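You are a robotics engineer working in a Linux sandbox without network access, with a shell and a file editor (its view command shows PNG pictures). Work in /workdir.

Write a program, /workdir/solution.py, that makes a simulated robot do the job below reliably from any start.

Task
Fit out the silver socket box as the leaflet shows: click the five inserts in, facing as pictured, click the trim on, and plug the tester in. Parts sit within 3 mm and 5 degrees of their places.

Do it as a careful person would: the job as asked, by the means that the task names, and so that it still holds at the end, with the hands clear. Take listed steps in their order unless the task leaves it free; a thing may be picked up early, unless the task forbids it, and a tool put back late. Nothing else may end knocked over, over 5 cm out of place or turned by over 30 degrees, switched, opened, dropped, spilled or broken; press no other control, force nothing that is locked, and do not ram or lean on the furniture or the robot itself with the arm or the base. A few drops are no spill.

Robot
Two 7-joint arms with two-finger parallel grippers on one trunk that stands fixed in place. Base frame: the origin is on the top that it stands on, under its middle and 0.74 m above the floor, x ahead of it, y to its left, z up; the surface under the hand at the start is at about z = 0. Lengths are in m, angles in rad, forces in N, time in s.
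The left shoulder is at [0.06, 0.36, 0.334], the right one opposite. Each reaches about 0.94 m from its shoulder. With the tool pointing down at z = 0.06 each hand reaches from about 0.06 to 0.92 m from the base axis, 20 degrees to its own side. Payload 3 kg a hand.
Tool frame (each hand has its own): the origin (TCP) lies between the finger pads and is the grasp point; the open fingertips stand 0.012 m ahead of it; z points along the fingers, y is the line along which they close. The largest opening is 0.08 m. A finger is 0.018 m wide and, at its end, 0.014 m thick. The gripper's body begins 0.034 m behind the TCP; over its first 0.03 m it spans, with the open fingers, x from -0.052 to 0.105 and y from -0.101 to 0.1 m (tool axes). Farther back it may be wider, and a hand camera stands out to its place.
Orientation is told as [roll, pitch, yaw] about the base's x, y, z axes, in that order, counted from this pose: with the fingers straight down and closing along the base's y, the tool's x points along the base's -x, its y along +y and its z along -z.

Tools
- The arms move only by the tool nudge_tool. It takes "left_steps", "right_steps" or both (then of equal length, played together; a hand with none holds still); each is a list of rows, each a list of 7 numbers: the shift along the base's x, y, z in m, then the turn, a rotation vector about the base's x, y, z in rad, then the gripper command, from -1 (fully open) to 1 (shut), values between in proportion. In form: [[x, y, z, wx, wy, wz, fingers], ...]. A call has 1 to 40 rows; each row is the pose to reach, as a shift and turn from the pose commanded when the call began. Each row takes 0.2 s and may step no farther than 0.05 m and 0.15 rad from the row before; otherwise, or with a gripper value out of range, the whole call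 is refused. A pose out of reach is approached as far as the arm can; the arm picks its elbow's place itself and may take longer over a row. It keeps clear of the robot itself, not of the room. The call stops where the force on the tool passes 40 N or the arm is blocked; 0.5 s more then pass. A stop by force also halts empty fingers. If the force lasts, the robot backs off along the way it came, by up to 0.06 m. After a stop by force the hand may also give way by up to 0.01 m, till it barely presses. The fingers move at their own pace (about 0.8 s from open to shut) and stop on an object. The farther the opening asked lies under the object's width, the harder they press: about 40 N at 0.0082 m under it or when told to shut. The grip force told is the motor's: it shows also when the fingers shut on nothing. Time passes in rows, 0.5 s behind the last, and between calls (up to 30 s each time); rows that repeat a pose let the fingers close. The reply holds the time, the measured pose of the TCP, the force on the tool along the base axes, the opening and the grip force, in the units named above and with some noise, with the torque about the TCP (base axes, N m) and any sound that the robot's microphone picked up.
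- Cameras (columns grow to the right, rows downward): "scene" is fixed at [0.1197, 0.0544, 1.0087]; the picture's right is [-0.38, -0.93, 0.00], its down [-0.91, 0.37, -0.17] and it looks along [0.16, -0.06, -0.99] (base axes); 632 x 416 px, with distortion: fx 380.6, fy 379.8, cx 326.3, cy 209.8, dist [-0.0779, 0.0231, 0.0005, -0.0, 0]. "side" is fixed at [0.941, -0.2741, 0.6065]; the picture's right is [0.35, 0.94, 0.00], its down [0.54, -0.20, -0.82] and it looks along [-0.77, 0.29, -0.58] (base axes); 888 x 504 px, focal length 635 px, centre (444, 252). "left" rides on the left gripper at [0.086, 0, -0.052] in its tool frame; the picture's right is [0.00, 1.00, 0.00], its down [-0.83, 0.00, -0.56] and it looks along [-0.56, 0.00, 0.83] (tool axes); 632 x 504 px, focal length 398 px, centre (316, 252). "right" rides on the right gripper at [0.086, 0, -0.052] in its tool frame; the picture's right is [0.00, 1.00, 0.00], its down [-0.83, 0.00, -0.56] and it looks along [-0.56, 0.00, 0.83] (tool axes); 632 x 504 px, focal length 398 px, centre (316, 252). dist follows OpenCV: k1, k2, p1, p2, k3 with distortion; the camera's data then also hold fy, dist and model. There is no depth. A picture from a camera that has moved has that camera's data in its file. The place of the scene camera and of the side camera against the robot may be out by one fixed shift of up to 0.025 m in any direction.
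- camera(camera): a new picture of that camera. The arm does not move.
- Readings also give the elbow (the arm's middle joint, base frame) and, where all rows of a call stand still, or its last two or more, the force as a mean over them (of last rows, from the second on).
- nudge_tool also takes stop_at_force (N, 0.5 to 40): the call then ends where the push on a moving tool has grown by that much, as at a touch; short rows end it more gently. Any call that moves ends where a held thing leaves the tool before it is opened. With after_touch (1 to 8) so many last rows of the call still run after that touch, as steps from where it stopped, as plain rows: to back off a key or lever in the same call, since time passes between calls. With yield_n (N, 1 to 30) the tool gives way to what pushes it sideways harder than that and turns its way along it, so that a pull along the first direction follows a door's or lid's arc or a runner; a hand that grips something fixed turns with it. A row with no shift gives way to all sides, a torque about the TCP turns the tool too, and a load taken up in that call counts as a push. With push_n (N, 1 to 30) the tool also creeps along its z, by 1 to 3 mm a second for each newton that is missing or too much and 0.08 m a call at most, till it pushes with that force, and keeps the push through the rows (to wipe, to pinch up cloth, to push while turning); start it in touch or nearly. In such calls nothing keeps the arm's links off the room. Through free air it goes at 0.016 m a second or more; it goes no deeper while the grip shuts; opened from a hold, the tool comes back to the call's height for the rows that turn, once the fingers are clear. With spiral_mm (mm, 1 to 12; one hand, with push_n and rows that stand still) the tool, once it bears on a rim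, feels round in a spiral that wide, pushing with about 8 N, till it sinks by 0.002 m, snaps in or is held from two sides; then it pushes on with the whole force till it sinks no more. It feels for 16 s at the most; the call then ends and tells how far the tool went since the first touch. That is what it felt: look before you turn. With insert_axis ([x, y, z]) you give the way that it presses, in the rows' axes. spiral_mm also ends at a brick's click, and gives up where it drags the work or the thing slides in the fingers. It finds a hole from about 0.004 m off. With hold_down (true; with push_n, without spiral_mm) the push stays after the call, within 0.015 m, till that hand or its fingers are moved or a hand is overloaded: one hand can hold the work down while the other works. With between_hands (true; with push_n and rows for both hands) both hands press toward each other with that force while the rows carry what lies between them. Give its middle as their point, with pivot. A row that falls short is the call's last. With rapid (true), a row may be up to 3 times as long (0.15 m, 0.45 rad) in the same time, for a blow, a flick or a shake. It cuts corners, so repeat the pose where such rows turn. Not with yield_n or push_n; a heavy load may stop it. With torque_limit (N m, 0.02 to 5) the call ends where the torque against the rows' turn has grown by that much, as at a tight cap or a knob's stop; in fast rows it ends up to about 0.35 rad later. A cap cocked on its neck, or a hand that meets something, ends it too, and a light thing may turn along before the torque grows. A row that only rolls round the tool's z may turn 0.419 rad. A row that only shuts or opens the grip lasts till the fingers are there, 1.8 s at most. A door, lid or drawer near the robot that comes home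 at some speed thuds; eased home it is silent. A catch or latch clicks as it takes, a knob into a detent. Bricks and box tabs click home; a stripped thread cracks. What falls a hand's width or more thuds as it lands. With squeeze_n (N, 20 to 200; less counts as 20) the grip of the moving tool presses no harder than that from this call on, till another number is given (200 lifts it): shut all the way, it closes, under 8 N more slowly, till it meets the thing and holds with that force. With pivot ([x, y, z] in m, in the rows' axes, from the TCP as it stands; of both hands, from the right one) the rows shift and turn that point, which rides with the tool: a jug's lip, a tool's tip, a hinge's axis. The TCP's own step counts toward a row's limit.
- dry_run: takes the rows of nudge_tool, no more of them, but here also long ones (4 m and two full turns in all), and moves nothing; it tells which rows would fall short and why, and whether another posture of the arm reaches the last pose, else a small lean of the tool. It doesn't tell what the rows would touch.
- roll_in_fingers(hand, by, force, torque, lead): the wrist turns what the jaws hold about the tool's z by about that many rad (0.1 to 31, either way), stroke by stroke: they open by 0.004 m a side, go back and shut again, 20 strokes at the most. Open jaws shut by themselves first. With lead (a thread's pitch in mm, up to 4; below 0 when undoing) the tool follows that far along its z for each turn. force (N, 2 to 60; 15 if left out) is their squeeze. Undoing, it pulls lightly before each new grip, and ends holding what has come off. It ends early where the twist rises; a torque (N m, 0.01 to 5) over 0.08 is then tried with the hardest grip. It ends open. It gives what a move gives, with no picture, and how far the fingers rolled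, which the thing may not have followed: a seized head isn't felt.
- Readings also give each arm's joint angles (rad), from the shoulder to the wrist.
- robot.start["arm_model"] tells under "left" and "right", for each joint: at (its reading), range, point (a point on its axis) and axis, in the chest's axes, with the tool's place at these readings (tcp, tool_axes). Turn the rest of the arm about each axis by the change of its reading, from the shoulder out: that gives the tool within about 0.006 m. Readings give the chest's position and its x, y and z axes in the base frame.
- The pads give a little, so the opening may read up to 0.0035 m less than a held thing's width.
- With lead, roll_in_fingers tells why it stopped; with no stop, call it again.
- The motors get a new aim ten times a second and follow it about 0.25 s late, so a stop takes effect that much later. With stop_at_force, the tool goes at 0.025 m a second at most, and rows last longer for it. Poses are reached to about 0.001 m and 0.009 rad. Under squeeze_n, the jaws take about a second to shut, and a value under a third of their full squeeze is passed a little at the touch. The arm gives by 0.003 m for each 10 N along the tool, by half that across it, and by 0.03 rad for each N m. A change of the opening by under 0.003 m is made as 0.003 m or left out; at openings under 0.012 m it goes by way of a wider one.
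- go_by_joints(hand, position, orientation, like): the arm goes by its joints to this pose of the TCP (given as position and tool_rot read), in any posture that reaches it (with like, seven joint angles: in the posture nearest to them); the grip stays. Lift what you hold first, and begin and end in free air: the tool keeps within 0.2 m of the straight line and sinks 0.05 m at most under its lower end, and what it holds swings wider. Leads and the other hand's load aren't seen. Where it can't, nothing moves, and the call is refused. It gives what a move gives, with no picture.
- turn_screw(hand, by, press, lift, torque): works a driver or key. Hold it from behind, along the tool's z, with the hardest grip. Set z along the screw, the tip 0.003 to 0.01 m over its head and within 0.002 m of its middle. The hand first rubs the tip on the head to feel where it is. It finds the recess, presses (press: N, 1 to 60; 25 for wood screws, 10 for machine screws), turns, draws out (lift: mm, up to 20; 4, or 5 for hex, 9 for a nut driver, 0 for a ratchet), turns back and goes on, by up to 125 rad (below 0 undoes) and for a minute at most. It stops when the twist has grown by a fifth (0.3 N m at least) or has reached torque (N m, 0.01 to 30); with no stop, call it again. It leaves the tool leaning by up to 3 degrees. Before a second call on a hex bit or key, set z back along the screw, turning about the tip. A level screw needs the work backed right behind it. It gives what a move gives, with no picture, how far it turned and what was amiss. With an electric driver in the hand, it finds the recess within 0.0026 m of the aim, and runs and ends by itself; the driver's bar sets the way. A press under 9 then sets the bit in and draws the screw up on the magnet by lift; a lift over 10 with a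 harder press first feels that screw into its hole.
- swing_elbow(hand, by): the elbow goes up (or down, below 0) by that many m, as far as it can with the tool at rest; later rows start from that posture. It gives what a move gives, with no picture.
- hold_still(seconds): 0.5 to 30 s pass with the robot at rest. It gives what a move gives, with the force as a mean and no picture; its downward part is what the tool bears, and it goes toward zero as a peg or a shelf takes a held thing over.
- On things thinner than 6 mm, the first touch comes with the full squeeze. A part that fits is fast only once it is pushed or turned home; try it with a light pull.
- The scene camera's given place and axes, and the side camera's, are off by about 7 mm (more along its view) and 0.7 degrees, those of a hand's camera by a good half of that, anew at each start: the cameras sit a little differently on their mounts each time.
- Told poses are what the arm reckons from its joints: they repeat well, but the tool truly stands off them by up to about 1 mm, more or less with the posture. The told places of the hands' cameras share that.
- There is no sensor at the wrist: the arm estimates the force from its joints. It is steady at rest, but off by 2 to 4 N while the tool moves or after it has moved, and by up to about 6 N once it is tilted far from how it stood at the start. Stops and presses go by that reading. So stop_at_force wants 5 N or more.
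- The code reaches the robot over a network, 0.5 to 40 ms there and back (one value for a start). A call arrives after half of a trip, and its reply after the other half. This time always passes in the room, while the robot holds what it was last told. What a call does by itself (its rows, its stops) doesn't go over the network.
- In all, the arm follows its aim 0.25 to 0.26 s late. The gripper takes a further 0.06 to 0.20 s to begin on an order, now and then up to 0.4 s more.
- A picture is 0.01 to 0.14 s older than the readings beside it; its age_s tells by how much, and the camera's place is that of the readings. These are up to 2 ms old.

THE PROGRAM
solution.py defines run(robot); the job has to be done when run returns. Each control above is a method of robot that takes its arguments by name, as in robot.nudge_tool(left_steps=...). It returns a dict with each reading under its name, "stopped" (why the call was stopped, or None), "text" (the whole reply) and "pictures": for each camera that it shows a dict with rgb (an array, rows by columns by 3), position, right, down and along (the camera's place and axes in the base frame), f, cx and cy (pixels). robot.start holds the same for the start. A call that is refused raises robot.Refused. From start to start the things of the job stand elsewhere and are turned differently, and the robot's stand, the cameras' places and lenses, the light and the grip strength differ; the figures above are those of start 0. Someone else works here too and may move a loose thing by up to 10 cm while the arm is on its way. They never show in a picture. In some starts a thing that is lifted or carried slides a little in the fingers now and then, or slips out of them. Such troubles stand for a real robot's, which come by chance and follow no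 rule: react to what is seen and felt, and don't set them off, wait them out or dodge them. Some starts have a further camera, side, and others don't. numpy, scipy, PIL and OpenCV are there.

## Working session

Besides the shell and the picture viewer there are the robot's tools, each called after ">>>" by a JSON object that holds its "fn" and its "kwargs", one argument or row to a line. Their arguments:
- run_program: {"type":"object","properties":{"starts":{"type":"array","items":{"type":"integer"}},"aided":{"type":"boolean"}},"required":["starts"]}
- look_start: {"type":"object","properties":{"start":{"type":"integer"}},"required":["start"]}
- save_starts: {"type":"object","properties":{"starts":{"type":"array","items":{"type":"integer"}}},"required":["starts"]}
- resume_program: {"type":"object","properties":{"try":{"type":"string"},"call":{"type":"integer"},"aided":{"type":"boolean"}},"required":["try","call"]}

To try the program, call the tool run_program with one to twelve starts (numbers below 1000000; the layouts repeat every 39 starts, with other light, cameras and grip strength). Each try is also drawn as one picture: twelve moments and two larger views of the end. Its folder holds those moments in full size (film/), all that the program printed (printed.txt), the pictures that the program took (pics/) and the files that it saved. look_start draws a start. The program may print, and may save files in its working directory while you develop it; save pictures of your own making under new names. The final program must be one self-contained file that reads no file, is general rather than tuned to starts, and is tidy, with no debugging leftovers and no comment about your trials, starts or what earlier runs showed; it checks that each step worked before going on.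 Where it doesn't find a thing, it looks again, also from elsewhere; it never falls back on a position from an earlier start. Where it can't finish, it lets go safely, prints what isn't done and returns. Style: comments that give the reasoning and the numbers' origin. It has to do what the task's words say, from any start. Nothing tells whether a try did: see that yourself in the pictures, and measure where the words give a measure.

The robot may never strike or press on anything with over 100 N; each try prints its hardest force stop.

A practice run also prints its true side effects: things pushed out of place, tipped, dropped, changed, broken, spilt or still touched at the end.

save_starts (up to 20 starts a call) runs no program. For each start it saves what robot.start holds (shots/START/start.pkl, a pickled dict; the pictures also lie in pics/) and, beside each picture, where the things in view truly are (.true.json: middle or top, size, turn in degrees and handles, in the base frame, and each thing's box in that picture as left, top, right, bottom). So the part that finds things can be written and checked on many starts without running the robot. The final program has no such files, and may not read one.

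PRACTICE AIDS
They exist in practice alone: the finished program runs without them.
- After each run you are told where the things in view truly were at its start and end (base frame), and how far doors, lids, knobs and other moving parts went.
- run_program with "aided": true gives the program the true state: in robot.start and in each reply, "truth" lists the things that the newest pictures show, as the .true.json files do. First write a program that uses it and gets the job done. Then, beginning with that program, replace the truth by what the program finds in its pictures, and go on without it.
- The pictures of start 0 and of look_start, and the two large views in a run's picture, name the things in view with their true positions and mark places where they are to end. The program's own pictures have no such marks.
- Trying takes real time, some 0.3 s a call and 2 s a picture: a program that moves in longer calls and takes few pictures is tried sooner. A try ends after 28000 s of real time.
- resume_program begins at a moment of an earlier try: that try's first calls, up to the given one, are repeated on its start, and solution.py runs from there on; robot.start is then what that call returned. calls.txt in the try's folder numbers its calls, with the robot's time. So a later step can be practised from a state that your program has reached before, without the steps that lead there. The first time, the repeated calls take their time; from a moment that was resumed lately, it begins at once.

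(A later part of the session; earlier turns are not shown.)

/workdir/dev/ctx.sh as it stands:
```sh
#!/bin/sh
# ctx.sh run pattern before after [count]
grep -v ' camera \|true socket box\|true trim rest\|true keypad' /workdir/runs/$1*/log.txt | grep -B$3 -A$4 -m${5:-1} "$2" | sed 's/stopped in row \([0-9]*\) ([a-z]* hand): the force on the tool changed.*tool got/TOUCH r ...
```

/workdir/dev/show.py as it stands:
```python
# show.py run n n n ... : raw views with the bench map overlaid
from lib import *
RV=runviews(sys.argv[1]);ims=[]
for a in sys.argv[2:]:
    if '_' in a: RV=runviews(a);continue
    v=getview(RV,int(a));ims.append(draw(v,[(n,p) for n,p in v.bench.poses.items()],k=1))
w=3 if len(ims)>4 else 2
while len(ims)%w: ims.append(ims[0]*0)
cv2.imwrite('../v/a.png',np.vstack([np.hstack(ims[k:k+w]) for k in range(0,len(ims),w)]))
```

>>> {"fn": "run_program", "kwargs": {
  "starts": [117,119,124,128,129,130,131,132,133,134,135,136]
}}

```text
start 117: the program ran to its end; ended at 550 s after 270 calls; force stops 0; side effects: none; picture: runs/041_start117/film.png
truly, at the start (base frame, m): red breaker insert middle [0.469, -0.241, 0.019], turned 168.0 degrees; white socket insert middle [0.182, -0.081, 0.019], turned -116.0 degrees; black socket insert middle [0.294, -0.332, 0.019], turned 103.0 degrees; blue charger insert middle [0.397, 0.262, 0.019], turned -123.0 degrees; green network insert middle [0.236, 0.214, 0.019], turned -163.0 degrees; black trim frame middle [0.399, -0.055, 0.016], turned -93.0 degrees; yellow socket tester middle [0.187, 0.076, 0.018], turned 76.0 degrees; socket box leaflet middle [0.631, 0.033, 0.133], turned -104.0 degrees; tester stand middle [0.245, -0.245, 0.013], turned -90.0 degrees; trim rest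 middle [0.399, -0.055, 0.006], turned -93.0 degrees
truly, at the end (base frame, m): red breaker insert middle [0.3, 0.079, 0.031], turned -90.0 degrees; white socket insert middle [0.3, 0.027, 0.031], turned -90.0 degrees; black socket insert middle [0.3, -0.025, 0.031], turned 90.0 degrees; blue charger insert middle [0.3, -0.077, 0.031], turned -90.0 degrees; green network insert middle [0.3, -0.129, 0.031], turned -90.0 degrees; black trim frame middle [0.3, -0.025, 0.046], turned -90.0 degrees; yellow socket tester middle [0.3, 0.027, 0.059], turned -90.0 degrees
white insert: it cannot be made out between the fingers
All parts are fitted.

start 119: the program ran to its end; ended at 590 s after 282 calls; force stops 0; side effects: none; picture: runs/041_start119/film.png
truly, at the start (base frame, m): red breaker insert middle [0.306, -0.323, 0.019], turned 23.0 degrees; white socket insert middle [0.408, 0.28, 0.019], turned 74.0 degrees; black socket insert middle [0.111, -0.002, 0.019], turned -132.0 degrees; blue charger insert middle [0.194, 0.009, 0.019], turned -4.0 degrees; green network insert middle [0.226, 0.243, 0.019], turned -17.0 degrees; black trim frame middle [0.379, -0.007, 0.016], turned -89.0 degrees; yellow socket tester middle [0.322, -0.198, 0.018], turned -122.0 degrees; socket box leaflet middle [0.601, -0.079, 0.133], turned -95.0 degrees; trim rest middle [0.379, -0.007, 0.006], turned -89.0 degrees; tester stand middle [0.195, -0.195, 0.013], turned -90.0 degrees
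truly, at the end (base frame, m): red breaker insert middle [0.25, 0.129, 0.031], turned -90.0 degrees; white socket insert middle [0.25, 0.077, 0.031], turned 90.0 degrees; black socket insert middle [0.25, 0.025, 0.031], turned -90.0 degrees; blue charger insert middle [0.25, -0.027, 0.031], turned -90.0 degrees; green network insert middle [0.25, -0.079, 0.031], turned -90.0 degrees; black trim frame middle [0.25, 0.025, 0.046], turned -90.0 degrees; yellow socket tester middle [0.25, 0.077, 0.059], turned -90.0 degrees
black insert: it cannot be made out between the fingers
green insert: it left the fingers
All parts are fitted.

start 124: the program ran to its end; ended at 639 s after 303 calls; force stops 0; side effects: none; picture: runs/041_start124/film.png
truly, at the start (base frame, m): red breaker insert middle [0.373, -0.25, 0.019], turned -125.0 degrees; white socket insert middle [0.336, 0.351, 0.019], turned -59.0 degrees; black socket insert middle [0.155, -0.048, 0.019], turned -95.0 degrees; blue charger insert middle [0.25, 0.269, 0.019], turned -8.0 degrees; green network insert middle [0.224, 0.048, 0.019], turned 40.0 degrees; black trim frame middle [0.391, 0.009, 0.016], turned -96.0 degrees; yellow socket tester middle [0.21, -0.252, 0.018], turned 87.0 degrees; socket box leaflet middle [0.605, 0.075, 0.133], turned -80.0 degrees; trim rest middle [0.391, 0.009, 0.006], turned -96.0 degrees; tester stand middle [0.245, -0.145, 0.013], turned -90.0 degrees
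truly, at the end (base frame, m): red breaker insert middle [0.3, 0.179, 0.031], turned -90.0 degrees; white socket insert middle [0.3, 0.127, 0.031], turned -90.0 degrees; black socket insert middle [0.3, 0.075, 0.031], turned -90.0 degrees; blue charger insert middle [0.3, 0.023, 0.031], turned -90.0 degrees; green network insert middle [0.3, -0.029, 0.031], turned -90.0 degrees; black trim frame middle [0.3, 0.075, 0.046], turned -90.0 degrees; yellow socket tester middle [0.3, 0.127, 0.059], turned -90.0 degrees
black insert: it left the fingers
All parts are fitted.

start 128: the program ran to its end; ended at 502 s after 250 calls; force stops 0; side effects: none; picture: runs/041_start128/film.png
truly, at the start (base frame, m): red breaker insert middle [0.126, -0.089, 0.019], turned -93.0 degrees; white socket insert middle [0.523, 0.285, 0.019], turned -107.0 degrees; black socket insert middle [0.428, -0.231, 0.019], turned 175.0 degrees; blue charger insert middle [0.211, 0.124, 0.019], turned -102.0 degrees; green network insert middle [0.199, 0.252, 0.019], turned -172.0 degrees; black trim frame middle [0.39, 0.05, 0.016], turned -79.0 degrees; yellow socket tester middle [0.294, -0.209, 0.02], turned -177.0 degrees; socket box leaflet middle [0.621, 0.002, 0.133], turned -96.0 degrees; trim rest middle [0.39, 0.05, 0.006], turned -79.0 degrees; keypad lock leaflet middle [0.95, -0.225, 0.133], turned 90.0 degrees
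truly, at the end (base frame, m): red breaker insert middle [0.3, 0.079, 0.031], turned -90.0 degrees; white socket insert middle [0.3, 0.027, 0.031], turned -90.0 degrees; black socket insert middle [0.3, -0.025, 0.031], turned -90.0 degrees; blue charger insert middle [0.3, -0.077, 0.031], turned -90.0 degrees; green network insert middle [0.3, -0.129, 0.031], turned -90.0 degrees; black trim frame middle [0.3, -0.025, 0.046], turned -90.0 degrees; yellow socket tester middle [0.3, 0.027, 0.059], turned -90.0 degrees
tester: things do not lie as they did
All parts are fitted.

start 129: the program ran to its end; ended at 647 s after 322 calls; force stops 0; side effects: none; picture: runs/041_start129/film.png
truly, at the start (base frame, m): red breaker insert middle [0.102, -0.191, 0.019], turned -33.0 degrees; white socket insert middle [0.243, 0.059, 0.019], turned 99.0 degrees; black socket insert middle [0.351, -0.188, 0.019], turned -73.0 degrees; blue charger insert middle [0.067, 0.189, 0.019], turned 79.0 degrees; green network insert middle [0.303, 0.313, 0.019], turned 168.0 degrees; black trim frame middle [0.406, 0.132, 0.016], turned -95.0 degrees; yellow socket tester middle [0.167, 0.194, 0.018], turned -74.0 degrees; socket box leaflet middle [0.579, 0.161, 0.133], turned -95.0 degrees; trim rest middle [0.406, 0.132, 0.006], turned -95.0 degrees; keypad lock leaflet middle [0.95, -0.125, 0.133], turned 90.0 degrees
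truly, at the end (base frame, m): red breaker insert middle [0.3, 0.179, 0.031], turned -90.0 degrees; white socket insert middle [0.3, 0.127, 0.031], turned 90.0 degrees; black socket insert middle [0.3, 0.075, 0.031], turned -90.0 degrees; blue charger insert middle [0.3, 0.023, 0.031], turned -90.0 degrees; green network insert middle [0.3, -0.029, 0.031], turned -90.0 degrees; black trim frame middle [0.3, 0.075, 0.046], turned -90.0 degrees; yellow socket tester middle [0.3, 0.127, 0.059], turned 90.0 degrees
red insert: it left the fingers
red insert: it cannot be made out between the fingers
white insert: it left the fingers
green insert: it left the fingers
All parts are fitted.

start 130: the program ran to its end; ended at 587 s after 292 calls; force stops 0; side effects: none; picture: runs/041_start130/film.png
truly, at the start (base frame, m): red breaker insert middle [0.135, 0.016, 0.019], turned 114.0 degrees; white socket insert middle [0.194, 0.293, 0.019], turned -161.0 degrees; black socket insert middle [0.274, -0.128, 0.019], turned -82.0 degrees; blue charger insert middle [0.235, 0.393, 0.019], turned -152.0 degrees; green network insert middle [0.193, 0.204, 0.019], turned -176.0 degrees; black trim frame middle [0.341, 0.19, 0.016], turned -89.0 degrees; yellow socket tester middle [0.328, -0.04, 0.018], turned 147.0 degrees; socket box leaflet middle [0.633, 0.13, 0.133], turned -90.0 degrees; trim rest middle [0.341, 0.19, 0.006], turned -89.0 degrees; tester stand middle [0.195, -0.095, 0.013], turned -90.0 degrees
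truly, at the end (base frame, m): red breaker insert middle [0.25, 0.229, 0.031], turned -90.0 degrees; white socket insert middle [0.25, 0.177, 0.031], turned -90.0 degrees; black socket insert middle [0.25, 0.125, 0.031], turned -90.0 degrees; blue charger insert middle [0.25, 0.073, 0.031], turned -90.0 degrees; green network insert middle [0.25, 0.021, 0.031], turned -90.0 degrees; black trim frame middle [0.25, 0.125, 0.046], turned -90.0 degrees; yellow socket tester middle [0.25, 0.177, 0.059], turned -90.0 degrees
black insert: no way to carry it
blue insert: no way to carry it
All parts are fitted.

start 131: the program ran to its end; ended at 571 s after 280 calls; force stops 0; side effects: none; picture: runs/041_start131/film.png
truly, at the start (base frame, m): red breaker insert middle [0.175, -0.064, 0.019], turned -123.0 degrees; white socket insert middle [0.398, 0.194, 0.019], turned 50.0 degrees; black socket insert middle [0.152, -0.201, 0.019], turned 31.0 degrees; blue charger insert middle [0.159, 0.237, 0.019], turned 94.0 degrees; green network insert middle [0.285, 0.188, 0.019], turned -103.0 degrees; black trim frame middle [0.376, -0.048, 0.016], turned -90.0 degrees; yellow socket tester middle [0.153, 0.054, 0.018], turned 73.0 degrees; socket box leaflet middle [0.624, -0.127, 0.133], turned -80.0 degrees; trim rest middle [0.376, -0.048, 0.006], turned -90.0 degrees; tester stand middle [0.245, -0.245, 0.013], turned -90.0 degrees
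truly, at the end (base frame, m): red breaker insert middle [0.3, 0.079, 0.031], turned -90.0 degrees; white socket insert middle [0.3, 0.027, 0.031], turned 90.0 degrees; black socket insert middle [0.3, -0.025, 0.031], turned 90.0 degrees; blue charger insert middle [0.3, -0.077, 0.031], turned -90.0 degrees; green network insert middle [0.3, -0.129, 0.031], turned -90.0 degrees; black trim frame middle [0.3, -0.025, 0.046], turned -90.0 degrees; yellow socket tester middle [0.3, 0.027, 0.059], turned -90.0 degrees
trim: it cannot be made out between the fingers
trim: it cannot be made out between the fingers
All parts are fitted.

start 132: the program ran to its end; ended at 586 s after 291 calls; force stops 0; side effects: none; picture: runs/041_start132/film.png
truly, at the start (base frame, m): red breaker insert middle [0.413, -0.353, 0.019], turned -169.0 degrees; white socket insert middle [0.169, 0.098, 0.019], turned 148.0 degrees; black socket insert middle [0.131, -0.134, 0.019], turned -140.0 degrees; blue charger insert middle [0.275, 0.192, 0.019], turned 167.0 degrees; green network insert middle [0.396, 0.259, 0.019], turned 166.0 degrees; black trim frame middle [0.401, -0.089, 0.016], turned -87.0 degrees; yellow socket tester middle [0.156, -0.045, 0.018], turned -55.0 degrees; socket box leaflet middle [0.642, -0.042, 0.133], turned -92.0 degrees; tester stand middle [0.245, -0.245, 0.013], turned -90.0 degrees; trim rest middle [0.401, -0.089, 0.006], turned -87.0 degrees
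truly, at the end (base frame, m): red breaker insert middle [0.3, 0.079, 0.031], turned -90.0 degrees; white socket insert middle [0.3, 0.027, 0.031], turned 90.0 degrees; black socket insert middle [0.3, -0.025, 0.031], turned -90.0 degrees; blue charger insert middle [0.3, -0.077, 0.031], turned -90.0 degrees; green network insert middle [0.3, -0.129, 0.031], turned -90.0 degrees; black trim frame middle [0.3, -0.025, 0.046], turned -90.0 degrees; yellow socket tester middle [0.3, 0.027, 0.059], turned -90.0 degrees
tester: it left the fingers
All parts are fitted.

start 133: the program ran to its end; ended at 532 s after 265 calls; force stops 0; side effects: none; picture: runs/041_start133/film.png
truly, at the start (base frame, m): red breaker insert middle [0.418, -0.192, 0.019], turned 93.0 degrees; white socket insert middle [0.224, 0.347, 0.019], turned 122.0 degrees; black socket insert middle [0.106, -0.031, 0.019], turned -54.0 degrees; blue charger insert middle [0.281, 0.266, 0.019], turned 172.0 degrees; green network insert middle [0.19, 0.236, 0.019], turned -74.0 degrees; black trim frame middle [0.388, 0.045, 0.016], turned -108.0 degrees; yellow socket tester middle [0.293, -0.253, 0.018], turned 141.0 degrees; socket box leaflet middle [0.594, 0.074, 0.133], turned -93.0 degrees; trim rest middle [0.388, 0.045, 0.006], turned -108.0 degrees; tester stand middle [0.195, -0.195, 0.013], turned -90.0 degrees
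truly, at the end (base frame, m): red breaker insert middle [0.25, 0.129, 0.031], turned -90.0 degrees; white socket insert middle [0.25, 0.077, 0.031], turned 90.0 degrees; black socket insert middle [0.25, 0.025, 0.031], turned -90.0 degrees; blue charger insert middle [0.25, -0.027, 0.031], turned -90.0 degrees; green network insert middle [0.25, -0.079, 0.031], turned -90.0 degrees; black trim frame middle [0.25, 0.025, 0.046], turned -90.0 degrees; yellow socket tester middle [0.25, 0.077, 0.059], turned -90.0 degrees
red insert: it cannot be made out between the fingers
All parts are fitted.

start 134: the program ran to its end; ended at 543 s after 271 calls; force stops 1, the hardest at 54 N; side effects: none; picture: runs/041_start134/film.png
truly, at the start (base frame, m): red breaker insert middle [0.234, -0.138, 0.019], turned 97.0 degrees; white socket insert middle [0.2, 0.147, 0.019], turned 178.0 degrees; black socket insert middle [0.44, -0.355, 0.019], turned -136.0 degrees; blue charger insert middle [0.267, 0.176, 0.019], turned -174.0 degrees; green network insert middle [0.424, 0.275, 0.019], turned -106.0 degrees; black trim frame middle [0.403, -0.108, 0.016], turned -100.0 degrees; yellow socket tester middle [0.194, 0.025, 0.018], turned 76.0 degrees; socket box leaflet middle [0.6, 0.004, 0.133], turned -91.0 degrees; trim rest middle [0.403, -0.108, 0.006], turned -100.0 degrees; keypad lock leaflet middle [0.95, -0.225, 0.133], turned 90.0 degrees; tester stand middle [0.245, -0.245, 0.013], turned -90.0 degrees
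truly, at the end (base frame, m): red breaker insert middle [0.3, 0.079, 0.031], turned -90.0 degrees; white socket insert middle [0.3, 0.027, 0.031], turned 90.0 degrees; black socket insert middle [0.3, -0.025, 0.031], turned -90.0 degrees; blue charger insert middle [0.3, -0.077, 0.031], turned -90.0 degrees; green network insert middle [0.3, -0.129, 0.031], turned -90.0 degrees; black trim frame middle [0.3, -0.025, 0.046], turned -90.0 degrees; yellow socket tester middle [0.3, 0.027, 0.059], turned -90.0 degrees
All parts are fitted.

start 135: the program ran to its end; ended at 909 s after 446 calls; force stops 0; side effects: none; picture: runs/041_start135/film.png
truly, at the start (base frame, m): red breaker insert middle [0.226, -0.278, 0.019], turned -124.0 degrees; white socket insert middle [0.107, 0.116, 0.019], turned -76.0 degrees; black socket insert middle [0.411, -0.131, 0.019], turned -3.0 degrees; blue charger insert middle [0.219, 0.325, 0.019], turned 57.0 degrees; green network insert middle [0.333, 0.426, 0.019], turned 93.0 degrees; black trim frame middle [0.394, 0.153, 0.016], turned -88.0 degrees; yellow socket tester middle [0.16, -0.098, 0.018], turned -108.0 degrees; socket box leaflet middle [0.661, 0.025, 0.133], turned -85.0 degrees; trim rest middle [0.394, 0.153, 0.006], turned -88.0 degrees; tester stand middle [0.245, -0.145, 0.013], turned -90.0 degrees
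truly, at the end (base frame, m): red breaker insert middle [0.3, 0.179, 0.031], turned -90.0 degrees; white socket insert middle [0.3, 0.127, 0.031], turned -90.0 degrees; black socket insert middle [0.3, 0.075, 0.031], turned -90.0 degrees; blue charger insert middle [0.3, 0.023, 0.031], turned -90.0 degrees; green network insert middle [0.3, -0.029, 0.031], turned -90.0 degrees; black trim frame middle [0.3, 0.075, 0.046], turned -90.0 degrees; yellow socket tester middle [0.3, 0.127, 0.059], turned 90.0 degrees
white insert: things do not lie as they did
tester: it left the fingers
solution.py:2217: UserWarning: Gimbal lock detected. Setting third angle to zero since it is not possible to uniquely determine all angles.
  t=_time.process_time();r=old(*a,**k);_log(name,show(r,*a),'(%.1fs)'%(_time.process_time()-t));return r
tester: it does not sit in its place
tester: it does not sit in its place
tester: it does not sit in its place
tester: it does not sit in its place
tester: it does not sit in its place
tester: it does not sit in its place
All parts are fitted.

start 136: the program ran to its end; ended at 577 s after 290 calls; force stops 0; side effects: none; picture: runs/041_start136/film.png
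truly, at the start (base frame, m): red breaker insert middle [0.235, -0.035, 0.019], turned -108.0 degrees; white socket insert middle [0.154, 0.102, 0.019], turned -56.0 degrees; black socket insert middle [0.216, -0.236, 0.019], turned 169.0 degrees; blue charger insert middle [0.204, 0.251, 0.019], turned -4.0 degrees; green network insert middle [0.281, 0.361, 0.019], turned 121.0 degrees; black trim frame middle [0.441, 0.104, 0.016], turned -84.0 degrees; yellow socket tester middle [0.134, -0.136, 0.018], turned -37.0 degrees; socket box leaflet middle [0.617, 0.116, 0.133], turned -91.0 degrees; trim rest middle [0.441, 0.104, 0.006], turned -84.0 degrees; tester stand middle [0.245, -0.145, 0.013], turned -90.0 degrees
truly, at the end (base frame, m): red breaker insert middle [0.3, 0.179, 0.031], turned -90.0 degrees; white socket insert middle [0.3, 0.127, 0.031], turned -90.0 degrees; black socket insert middle [0.3, 0.075, 0.031], turned 90.0 degrees; blue charger insert middle [0.3, 0.023, 0.031], turned -90.0 degrees; green network insert middle [0.3, -0.029, 0.031], turned -90.0 degrees; black trim frame middle [0.3, 0.075, 0.046], turned -90.0 degrees; yellow socket tester middle [0.3, 0.127, 0.059], turned -90.0 degrees
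blue insert: it left the fingers
All parts are fitted.
```

```bash
cd /workdir/dev; sh ctx.sh 041_start135 'does not sit' 16 22 | cut -c1-170; echo; grep -n "find_seated tester\|HEARD\|TROUBLE" ../runs/041_start135/log.txt | tail -32 | cut -c1-150; grep -B6 "does not sit" ../runs/041_start135/log.txt | grep camera
```

```text
 #302 t638 nudge r [299.5 128. 82.2] [ 0.3 0. -89.6] F [-1.2 -8.8 27.8] gap 36.0 
 #303 t640 nudge r [299.5 127.9 82. ] [ 0.3 0.1 -89.6] F [0.9 0.5 1.3] gap 36.0 TOUCH r6 
 #304 t640 nudge r [299.5 127.9 82. ] [ 0.3 0.1 -89.7] F [1.1 0.4 1.4] gap 36.0 
 #305 t641 nudge r [299.5 127.9 82. ] [ 0.3 0.1 -89.7] F [0.8 0.5 1.4] gap 36.0 
 #306 t642 nudge r [299.5 127.9 82. ] [ 0.3 0.1 -89.7] F [1.6 2. 1.2] gap 36.0 
 #307 t644 nudge r [299.5 127.9 82. ] [ 0.3 0. -89.7] F [ 0.8 -0.2 1.3] gap 36.0 TOUCH r6 
 #308 t649 nudge r [299.5 128. 81.9] [ 0.3 0. -89.6] F [ -2.8 -10.6 29.6] gap 36.0 
 #309 t650 nudge r [299.5 127.9 81.9] [ 0.3 0.1 -89.7] F [0.8 0.8 0.7] gap 36.0 TOUCH r4 
 #310 t652 nudge r [299.2 127.7 80.7] [ 0.3 0.1 -89.7] F [1.7 0.4 1. ] gap 44.0 
 #311 t655 nudge r [299. 127.2 140.7] [ 0.4 0. -89.6] F [ 2.1 1.5 -1.3] gap 44.0 
 #312 t656 go_by r [299.3 130. 157.4] [ 0. 4.2 -90.1] F [ 2. 1.7 -0.8] gap 44.0 dq 0.00
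 #313 t658 nudge r [299.3 130.1 157.3] [ 0. 4.2 -90.1] F [ 2. 1.7 -0.8] gap 80.0 
box_in [-0.1 0.5 0.7 -0. -0. 0.1] 
refit tester 0.97 [299.5 128. 73.1 -0.3 -1.7 -89.7] d[ 0.1 1.1 4.6 -1.7 0.3 0.1] 
refit tester 0.97 [299.5 128. 73.1 -0.3 -1.7 -89.7] d[-0. 0.8 0.2 -1.7 0.3 0.1] 
find_seated tester 0.96 [299.6 127.2 71.4 -0. -0. -89.7] d[ 0.1 0.2 2.9 -0. 0. 0. ] 
TROUBLE it does not sit in its place
 #315 t660 go_by r [300. 159.7 250.7] [ 0.1 14.3 -90. ] F [2. 0.3 0.7] gap 80.0 dq 0.04
find tester 0.00 None 
refit tester 0.96 [300.2 127.9 72.6 -0.1 -1.9 -89.7] d[ 0.7 0.9 4.1 -1.9 0.1 0.1] 
find_seated tester 0.94 [300. 127. 70.1 -0. -0. -89.8] d[ 0.5 0. 1.6 -0. 0. -0. ] 
 #317 t661 go_by r [299.3 127. 140.2] [ 0. -0.2 -89.8] F [0.9 2.1 0.9] gap 80.0 dq 0.01
box_in [-0.1 0.4 0.6 -0. -0. 0.1] 
refit tester 0.97 [299.6 127.9 72.8 -0.3 -1.7 -89.7] d[ 0.1 1. 4.3 -1.7 0.3 0. ] 
refit tester 0.97 [299.6 127.9 72.8 -0.3 -1.7 -89.7] d[-0.4 0.9 2.7 -1.7 0.3 0.1] 
find_seated tester 0.96 [299.6 127.2 71.6 -0. -0. -89.7] d[ 0.1 0.3 3.1 -0. 0. 0. ] 
 #319 t663 nudge r [299.3 127. 140.1] [ 0. -0.2 -89.8] F [0.4 2.1 1. ] gap 44.0 
 #320 t665 nudge r [299.8 127.1 117.2] [ -0.1 0.3 -89.8] F [1.8 0. 0.7] gap 44.0 
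 #321 t668 nudge r [299.4 127.3 82.1] [ 0. -0.1 -89.4] F [ 1.5 -0.2 1.2] gap 44.0 
 #322 t669 nudge r [299.3 127.4 82.2] [ 0. 0. -89.5] F [ 1.6 -0.3 1.2] gap 36.0 
 #323 t674 nudge r [299.3 127.5 82.2] [ 0. 0.1 -89.5] F [ 1. -0.1 1.9] gap 36.0 TOUCH r23 
 #324 t679 nudge r [299.3 127.5 82.1] [ 0. 0. -89.6] F [ -2.7 -10.1 28.6] gap 36.0 
 #325 t681 nudge r [299.3 127.5 82.1] [ 0. 0.1 -89.5] F [ 0.9 -0.5 1.5] gap 36.0 TOUCH r6 
 #326 t681 nudge r [299.3 127.5 82.1] [ 0. 0.1 -89.6] F [ 0.9 -0.6 1.5] gap 36.0 
 #327 t683 nudge r [299.3 127.5 82.1] [ 0. 0.1 -89.6] F [1.2 0.1 0.9] gap 36.0 
 #328 t684 nudge r [299.3 127.5 82.1] [ 0. 0.1 -89.6] F [ 1.4 0.6 -2.1] gap 36.0 
 #329 t685 nudge r [299.2 127.5 82.1] [ 0. 0. -89.6] F [ 0.6 -1.1 1.2] gap 36.0 TOUCH r6 
 #330 t690 nudge r [299.3 127.6 82.1] [ 0. 0. -89.6] F [ -2.8 -10.7 28.1] gap 36.0 
 #331 t692 nudge r [299.3 127.5 82.1] [ 0. 0.1 -89.6] F [ 0.6 -1.3 1. ] gap 36.0 TOUCH r6 

320:  #194 t398 nudge r [298.8 -28.3  56.7] [  0.2   0.3 -89.7] F [2.1 0.7 1.4] gap 43.6 stopped in row 21 (right hand): the force on the tool changed
363:  #221 t448 nudge r [299.1  75.4  56.1] [  0.1   0.  -89.5] F [1.4 0.7 1.5] gap 57.2 stopped in row 22 (right hand): the force on the tool changed
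407:TROUBLE it left the fingers
415:find_seated tester 0.00 [299.4 126.9  68.5   0.   -0.  -89.7] d[-0. -0.  0. -0. -0. -0.] (0.1s)
420:find_seated tester 0.00 [299.5 127.   68.5   0.    0.  -89.7] d[0. 0. 0. 0. 0. 0.] (0.0s)
483:find_seated tester 0.96 [299.6 127.2  72.8  -0.   -0.  -89.7] d[ 0.1  0.2  4.3 -0.   0.   0. ] (0.1s)
505:find_seated tester 0.96 [299.6 127.2  71.4  -0.   -0.  -89.7] d[ 0.1  0.2  2.9 -0.   0.   0. ] (0.2s)
506:TROUBLE it does not sit in its place
511:find_seated tester 0.94 [300.  127.   70.1  -0.   -0.  -89.8] d[ 0.5  0.   1.6 -0.   0.  -0. ] (0.1s)
517:find_seated tester 0.96 [299.6 127.2  71.6  -0.   -0.  -89.7] d[ 0.1  0.3  3.1 -0.   0.   0. ] (0.1s)
539:find_seated tester 0.95 [299.6 127.2  71.4  -0.   -0.  -89.7] d[ 0.2  0.2  2.9 -0.   0.   0. ] (0.1s)
540:TROUBLE it does not sit in its place
545:find_seated tester 0.93 [299.9 127.   70.2  -0.   -0.  -89.8] d[ 0.5  0.   1.7 -0.   0.  -0. ] (0.1s)
551:find_seated tester 0.96 [299.7 127.2  71.7  -0.   -0.  -89.7] d[ 0.3  0.3  3.2 -0.   0.   0. ] (0.1s)
573:find_seated tester 0.95 [299.8 127.4  71.7  -0.   -0.  -89.7] d[ 0.3  0.4  3.2 -0.   0.   0. ] (0.2s)
574:TROUBLE it does not sit in its place
579:find_seated tester 0.92 [300.1 127.   69.9  -0.   -0.  -89.8] d[ 0.6  0.   1.4 -0.   0.  -0. ] (0.1s)
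585:find_seated tester 0.96 [299.9 127.2  71.5  -0.   -0.  -89.7] d[ 0.4  0.3  3.  -0.   0.   0. ] (0.1s)
607:find_seated tester 0.96 [299.7 127.4  71.6  -0.   -0.  -89.7] d[ 0.2  0.4  3.1 -0.   0.   0. ] (0.1s)
608:TROUBLE it does not sit in its place
613:find_seated tester 0.92 [300.  127.   69.5  -0.   -0.  -89.8] d[ 0.5  0.1  1.  -0.   0.  -0. ] (0.1s)
619:find_seated tester 0.96 [299.8 127.2  71.3  -0.   -0.  -89.7] d[ 0.3  0.3  2.8 -0.   0.   0. ] (0.1s)
641:find_seated tester 0.96 [299.7 127.4  71.4  -0.   -0.  -89.7] d[ 0.3  0.5  2.9 -0.   0.   0. ] (0.2s)
642:TROUBLE it does not sit in its place
647:find_seated tester 0.92 [299.9 127.   69.   -0.   -0.  -89.8] d[ 0.5  0.1  0.5 -0.   0.  -0. ] (0.1s)
653:find_seated tester 0.96 [299.8 127.3  71.2  -0.   -0.  -89.7] d[ 0.3  0.3  2.7 -0.   0.   0. ] (0.2s)
675:find_seated tester 0.96 [299.7 127.5  71.1  -0.   -0.  -89.7] d[ 0.2  0.5  2.6 -0.   0.   0. ] (0.2s)
676:TROUBLE it does not sit in its place
681:find_seated tester 0.93 [299.9 127.   68.5  -0.   -0.  -89.8] d[ 0.4  0.1  0.  -0.   0.  -0. ] (0.1s)
687:find_seated tester 0.96 [299.7 127.3  70.8  -0.   -0.  -89.7] d[ 0.2  0.3  2.3 -0.   0.   0. ] (0.2s)
698:  #439 t896 nudge r [299.  127.9  78.4] [  0.    0.4 -89.7] F [1.  0.8 1. ] gap 36.0 stopped in row 25 (right hand): the force on the tool changed
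707:find_seated tester 0.96 [299.5 127.1  68.2  -0.   -0.  -89.7] d[ 0.1  0.2 -0.3 -0.   0.   0. ] (0.2s)
  #314 camera right
  #336 camera right
  #358 camera right
  #380 camera right
  #402 camera right
  #424 camera right
```

```bash
cd /workdir/dev; sed -n '/===== trim/,/===== tester/p' ../runs/041_start131/log.txt | grep -v "go_by\|nudge" | head -30 | sed 's/  */ /g' | cut -c1-150; sh ctx.sh 041_start134 'limit at' 6 2
```

```text
===== trim
next_move trim left take [ 375.1 -48.9 26. -180. -0. -180. ] goal [450. 180. 6.5 0. 0. 90. ] slack 0 open 0.074 (1.1s)
 #186 camera left
refit trim 0.96 [375.2 -48.6 16.1 0.1 -0. 90. ] d[ 0.1 0.3 0.1 0. 0. -0. ] (0.2s)
 #190 camera left
find_held trim 0.34 d[-0.1 0.1 -0.6 -0. 0. -0. ] (0.2s)
TROUBLE it cannot be made out between the fingers
 #194 camera left
refit trim 0.97 [375.2 -48.4 16.1 0. 0. 90. ] d[ 0. 0. -0.1 -0. 0. -0. ] (0.2s)
refit trim 0.44 [356.8 -31.3 55.4 -12.9 0.6 89.7] d[ -1.8 1.3 1.3 -0.7 -12.8 -0.6] (0.1s)
find trim 0.97 [375.2 -48.4 16.1 0. 0. 90. ] (2.3s)
refit trim 0.24 [300.6 -25.5 49.1 -0.1 -0.2 -89.9] d[ 0.7 -0.2 3.1 -0.2 0.1 0.2] (0.1s)
find_seated trim 0.30 [300.1 -25.4 48.5 -0. -0. -90. ] d[ 0.2 -0.1 2.5 -0. 0. 0. ] (0.2s)
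next_move trim right take [ 375.2 -48.4 26.1 -180. -0. -180. ] goal [450. 180. 6.5 0. 0. 90. ] slack 0 open 0.074 (1.2s)
 #198 camera right
refit trim 0.95 [376. -48.2 16.3 -0.1 -0.1 90.1] d[ 0.8 0.2 0.2 0.1 -0.1 0.1] (0.2s)
 #202 camera right
find_held trim 0.21 d[ 1. -0.4 -0.1 0.1 0. -0. ] (0.2s)
TROUBLE it cannot be made out between the fingers
 #206 camera right
refit trim 0.94 [376.6 -47.7 16.2 -0. -0.1 90.1] d[ 0.1 -0. -0.3 0. 0. 0. ] (0.2s)
refit trim 0.44 [358.3 -30.8 54.6 -16.2 0.1 90. ] d[ -1.7 1. 0.5 -0. -16.1 -0.7] (0.1s)
find trim 0.94 [376.6 -47.7 16.2 -0. -0.1 90.1] (2.5s)
refit trim 0.31 [298.9 -25. 48.1 -13.5 -0.9 -90.4] d[-0.9 0.3 2.1 -0.8 13.5 -0.5] (0.1s)
find_seated trim 0.35 [298.9 -25. 48.1 -13.5 -0.9 -90.4] d[-0.9 0.3 2.1 -0.8 13.5 -0.5] (0.1s)
next_move trim left take [ 376.6 -47.7 26.2 -179.9 -0. 0.1] goal [450. 180. 6.5 0. 0. 90. ] slack 0 open 0.074 (1.1s)
 #209 camera left
refit trim 0.94 [375.4 -48.6 16.1 -0. 0. 90. ] d[-1.2 -1. -0.1 -0.1 0. -0.1] (0.2s)
 #213 camera left
find_held trim 0.89 d[ 0.1 0.2 0.4 -0. 0. 0. ] (0.2s)
refit red insert 0.97 [300.2 79.3 32.3 -0. 0.1 -89.9] d[ 0.2 0. -3. 0.1 0. 0.2] 
find_seated red insert 0.98 [300.1 79.2 32.2 -0. 0. -90.1] d[ 0.1 -0. 1.2 0. 0. 0. ] 
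 #52 t128 nudge l [299.7 79. 120.2] [ 0.2 0.2 -90.3] F [ 0.2 1.9 -0.5] gap 53.0 
 #53 t130 nudge l [299.8 79.4 91.8] [ -0.1 -0.1 -89.9] F [0. 0.3 0.1] gap 53.0 
 #54 t132 nudge l [299.2 78.9 57.4] [ -0.1 -0.1 -90.3] F [-0.4 0.5 -1.1] gap 53.0 
 #55 t134 nudge l [299.3 79.1 56.6] [ -0.2 -0.1 -90.3] F [-0.5 -0.4 0.3] gap 44.0 
 #56 t136 nudge l [299.7 78.9 55.6] [ -0.3 0. -90.3] F [0.3 1.7 0.1] gap 44.0 stopped in row 8 (left hand): the force on the tool passed its limit at 54 N (the readings a
 #57 t137 nudge l [299.8 79.2 56.4] [ -0.3 0. -90.3] F [ 0. 0.9 -0.6] gap 52.8 
 #58 t140 nudge l [300.7 79.5 116.3] [ -0.3 0. -90.3] F [-1.1 0.7 -1.8] gap 52.8 
```

```bash
cd /workdir/dev; sed -n '452,496p' ../runs/041_start135/log.txt | sed 's/stopped in row \([0-9]*\) ([a-z]* hand): the force on the tool changed.*tool got/TOUCH r\1/; s/  */ /g' | cut -c1-150; python show.py 041_start135 314 316 041_start131 190 202; for d in ../runs/04[01]_* ../runs/03[56]_*; do sed -n '/===== tester/,$p' $d/log.txt | grep "find_seated tester 0.[7-9]" | head -1 | sed 's/.*d\[/[/; s/(.*//; s/  */ /g' | tr '\n' ' '; done
```

```text
next_move tester right take [445.9 -60. 30.9 180. -45. -0. ] goal [299.5 127. 68.5 0. 0. -89.7] slack 0.006 open 0.052 (0.7s)
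 #276 t582 go_by l [510.5 185.4 306.2] [ 6.8 -2.6 1.2] F [ 0.2 0.5 -1.3] gap 44.0 dq 0.02
 #277 t583 go_by l [370.1 360.2 439.2] [-0.1 -0.3 -0.2] F [ 0. -1.6 -0.9] gap 44.0 dq 0.01
 #278 t585 go_by r [ 500. -301.4 308.7] [-41.5 32.8 58.9] F [3. 0.4 1.7] gap 80.0 dq 0.01
 #279 t587 go_by r [392.6 -60. 84.1] [ 0.3 45.2 -179.6] F [0.9 0. 1.6] gap 80.0 dq 0.00
 #280 camera right
refit tester 0.88 [ 449.5 -59.7 19.8 42.9 89.9 -136.5] d[-0.5 0.3 0. -0.1 0.1 0.6] (0.1s)
 #281 t589 nudge r [392.8 -60.1 84.2] [ 0.2 45.2 -179.8] F [0.9 0.1 1.6] gap 52.0 
 #282 t591 nudge r [420.9 -59.5 55.8] [ 0.2 44.6 -179.2] F [ 0.8 -0.2 1.8] gap 52.0 
 #283 t594 nudge r [445.2 -60. 30.7] [ 0.1 45.1 -179.4] F [0.7 0.7 0.8] gap 52.0 
 #284 camera right
find_held tester 0.78 d[ 1.2 -0.8 -1.1 0. 0. -0. ] (0.1s)
 #285 t596 nudge r [444.7 -59.8 30.6] [ 0.1 45.1 -179.4] F [0.2 0.7 0.8] gap 36.0 
 #286 t604 nudge r [300.1 136.3 110.2] [ 0.4 -44.9 -90.2] F [4.5 0.4 0.7] gap 36.0 
 #287 camera right
find_held tester 0.76 d[1.2 0.7 0. 0. 0. 0. ] (0.5s)
box_in [ 0.7 1.2 0.7 0.1 -0. -0.1] (0.0s)
 #288 t606 nudge r [301.2 136.7 96.7] [ -0.4 -45. -89.8] F [3.2 0.7 1.6] gap 36.0 
 #289 camera right
find_held tester 0.75 d[-0.9 0.1 0.6 0. 1.7 -0. ] (0.1s)
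box_in [ 0.8 0.9 0.8 0.1 -0. -0.1] (0.0s)
 #290 t606 nudge r [300. 137.8 97.7] [ -0.1 -46.7 -89.5] F [2.1 0.1 1. ] gap 36.0 
 #291 t611 nudge r [300.1 139. 78.9] [ -0.1 -46.5 -89.6] F [3.4 4.9 1.3] gap 36.0 TOUCH r20 
 #292 t612 nudge r [299.4 137.5 79.3] [ -0.1 -46.5 -89.6] F [3.4 0.4 2. ] gap 44.0 
 #293 t615 nudge r [299.6 180.8 120.5] [ -0.1 -46.6 -89.6] F [2.7 0.7 0.1] gap 44.0 
 #294 t618 go_by r [299.2 126.8 144.4] [ 0.2 0.2 -89.8] F [1. 0.5 1.2] gap 44.0 dq 0.01
 #295 t620 nudge r [299.3 126.9 144.4] [ 0.2 0.2 -89.8] F [1.1 0.5 1.2] gap 80.0 
 #296 camera right
box_in [ 0.1 0.7 0.7 -0. -0. 0.1] (0.0s)
refit tester 0.97 [299.6 127.9 74.1 -0.2 -1.7 -89.8] d[ 0.1 0.9 5.6 -1.7 0.2 -0. ] (0.1s)
refit tester 0.97 [299.6 127.9 74.1 -0.2 -1.7 -89.8] d[ 0.1 0.9 -0.2 -1.7 0.2 -0. ] (0.1s)
find_seated tester 0.96 [299.6 127.2 72.8 -0. -0. -89.7] d[ 0.1 0.2 4.3 -0. 0. 0. ] (0.1s)
 #297 t621 nudge r [299.3 126.9 144.3] [ 0.2 0.2 -89.8] F [1. 0.4 1.2] gap 44.0 
 #298 t623 nudge r [299.7 127.9 118.9] [ -0.3 -0.4 -89.8] F [3.3 1.5 1. ] gap 44.0 
 #299 t626 nudge r [299.5 127.8 83.1] [ -0.1 -0.1 -89.6] F [2.6 0. 0.9] gap 44.0 
 #300 t628 nudge r [299.3 127.8 83.1] [ 0.3 -0.1 -89.6] F [2. 1. 0.9] gap 36.0 
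 #301 t633 nudge r [299.5 127.9 82.3] [ 0.3 0. -89.7] F [2. 1. 1.1] gap 36.0 TOUCH r24 
 #302 t638 nudge r [299.5 128. 82.2] [ 0.3 0. -89.6] F [-1.2 -8.8 27.8] gap 36.0 
 #303 t640 nudge r [299.5 127.9 82. ] [ 0.3 0.1 -89.6] F [0.9 0.5 1.3] gap 36.0 TOUCH r6 
 #304 t640 nudge r [299.5 127.9 82. ] [ 0.3 0.1 -89.7] F [1.1 0.4 1.4] gap 36.0 
 #305 t641 nudge r [299.5 127.9 82. ] [ 0.3 0.1 -89.7] F [0.8 0.5 1.4] gap 36.0 
 #306 t642 nudge r [299.5 127.9 82. ] [ 0.3 0.1 -89.7] F [1.6 2. 1.2] gap 36.0 
 #307 t644 nudge r [299.5 127.9 82. ] [ 0.3 0. -89.7] F [ 0.8 -0.2 1.3] gap 36.0 TOUCH r6 
 #308 t649 nudge r [299.5 128. 81.9] [ 0.3 0. -89.6] F [ -2.8 -10.6 29.6] gap 36.0 
 #309 t650 nudge r [299.5 127.9 81.9] [ 0.3 0.1 -89.7] F [0.8 0.8 0.7] gap 36.0 TOUCH r4 
[ 0.1 0. 6. -0. -0. -0. ]  [-0.1 -0.1 5.6 -0. -0. 0. ]  [-0.1 -0. 4.8 0. -0. 0. ]  [ 0.1 -0. 5.1 -0. 0. 0. ]  [-0.1 -0. 5.1 -0. -0. -0. ]  [ 0.2 -0. 6.8 -0. 0. 0. ]  [-0.2 0.1 6. 0. -0. -0. ]  [ 0. 0.1 5.3 0. -0. 0. ]  [-0.1 -0. 5.9 0. -0. -0. ]  [-0.3 -0.1 5.1 -0. -0. 0. ]  [ 0. -0. 5.2 0. -0. 0. ]  [ 1.1 -0.1 11.6 0. 0. -0. ]  [ -0. 0.1 5.8 0. -0. 180. ]  [ 0.2 -0. 5. -0. 0. 0. ]  [-0.3 -0.1 5.9 0. -0. -0. ]  [-0.2 0. 7.1 0. -0. -0. ]  [ 0.2 0.1 5.4 -0. 0. 0. ]  [-0. 0. 5.9 -0. -0. 0. ]  [ 0.1 0.2 4.3 -0. 0. 0. ]  [-0.1 -0. 4.9 0. -0. 0. ]  [ 0.1 -0. 6.2 0. 0. 0. ]  [ -1.1 -0. 11. 0. 0. -180. ]  [-0.2 -0.1 3.7 -0. -0. 0. ]  [-0.1 -0. 5.6 0. -0. -0. ]  [0.2 0.1 6.6 0. 0. 0. ]  [-1. -0.1 11. -0. -0. -0. ]  [ 0.1 0. 4.9 -0. 0. 0. ]  [ 0. 0. 4.8 -0. 0. 0. ]  [-0.2 -0.1 6.5 -0. -0. 0. ]  [-0. 0.1 5.6 -0. -0. 0. ]  [ -0.1 0. 7. 0. 0. -180. ]  [-0.1 0.2 5.2 0. -0. 0. ]  [-0. -0. 5.6 -0. -0. -0. ]  [ 0. 0. 4.8 -0. -0. 0. ]  [ 0.1 -0.1 4.5 0. 0. 0. ]  [-0.2 0. 5.1 -0. -0. -0. ]  [-0. 0. 5.2 -0. -0. 0. ]  [ 0.3 0.2 5.4 -0. 0.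 0. ]  [-0. -0. 4.9 -0. -0. 0. ]  [-0.2 -0. 6.2 -0. -0. -0. ]  [-0.2 -0. 5.4 -0. -0. 0. ]  [ 0. 0.1 5.7 0. -0. 0. ]  [ 0.1 0.1 5.2 -0. -0. -0. ]  [ 0.2 0. 4.9 -0. 0. 0. ]  
```

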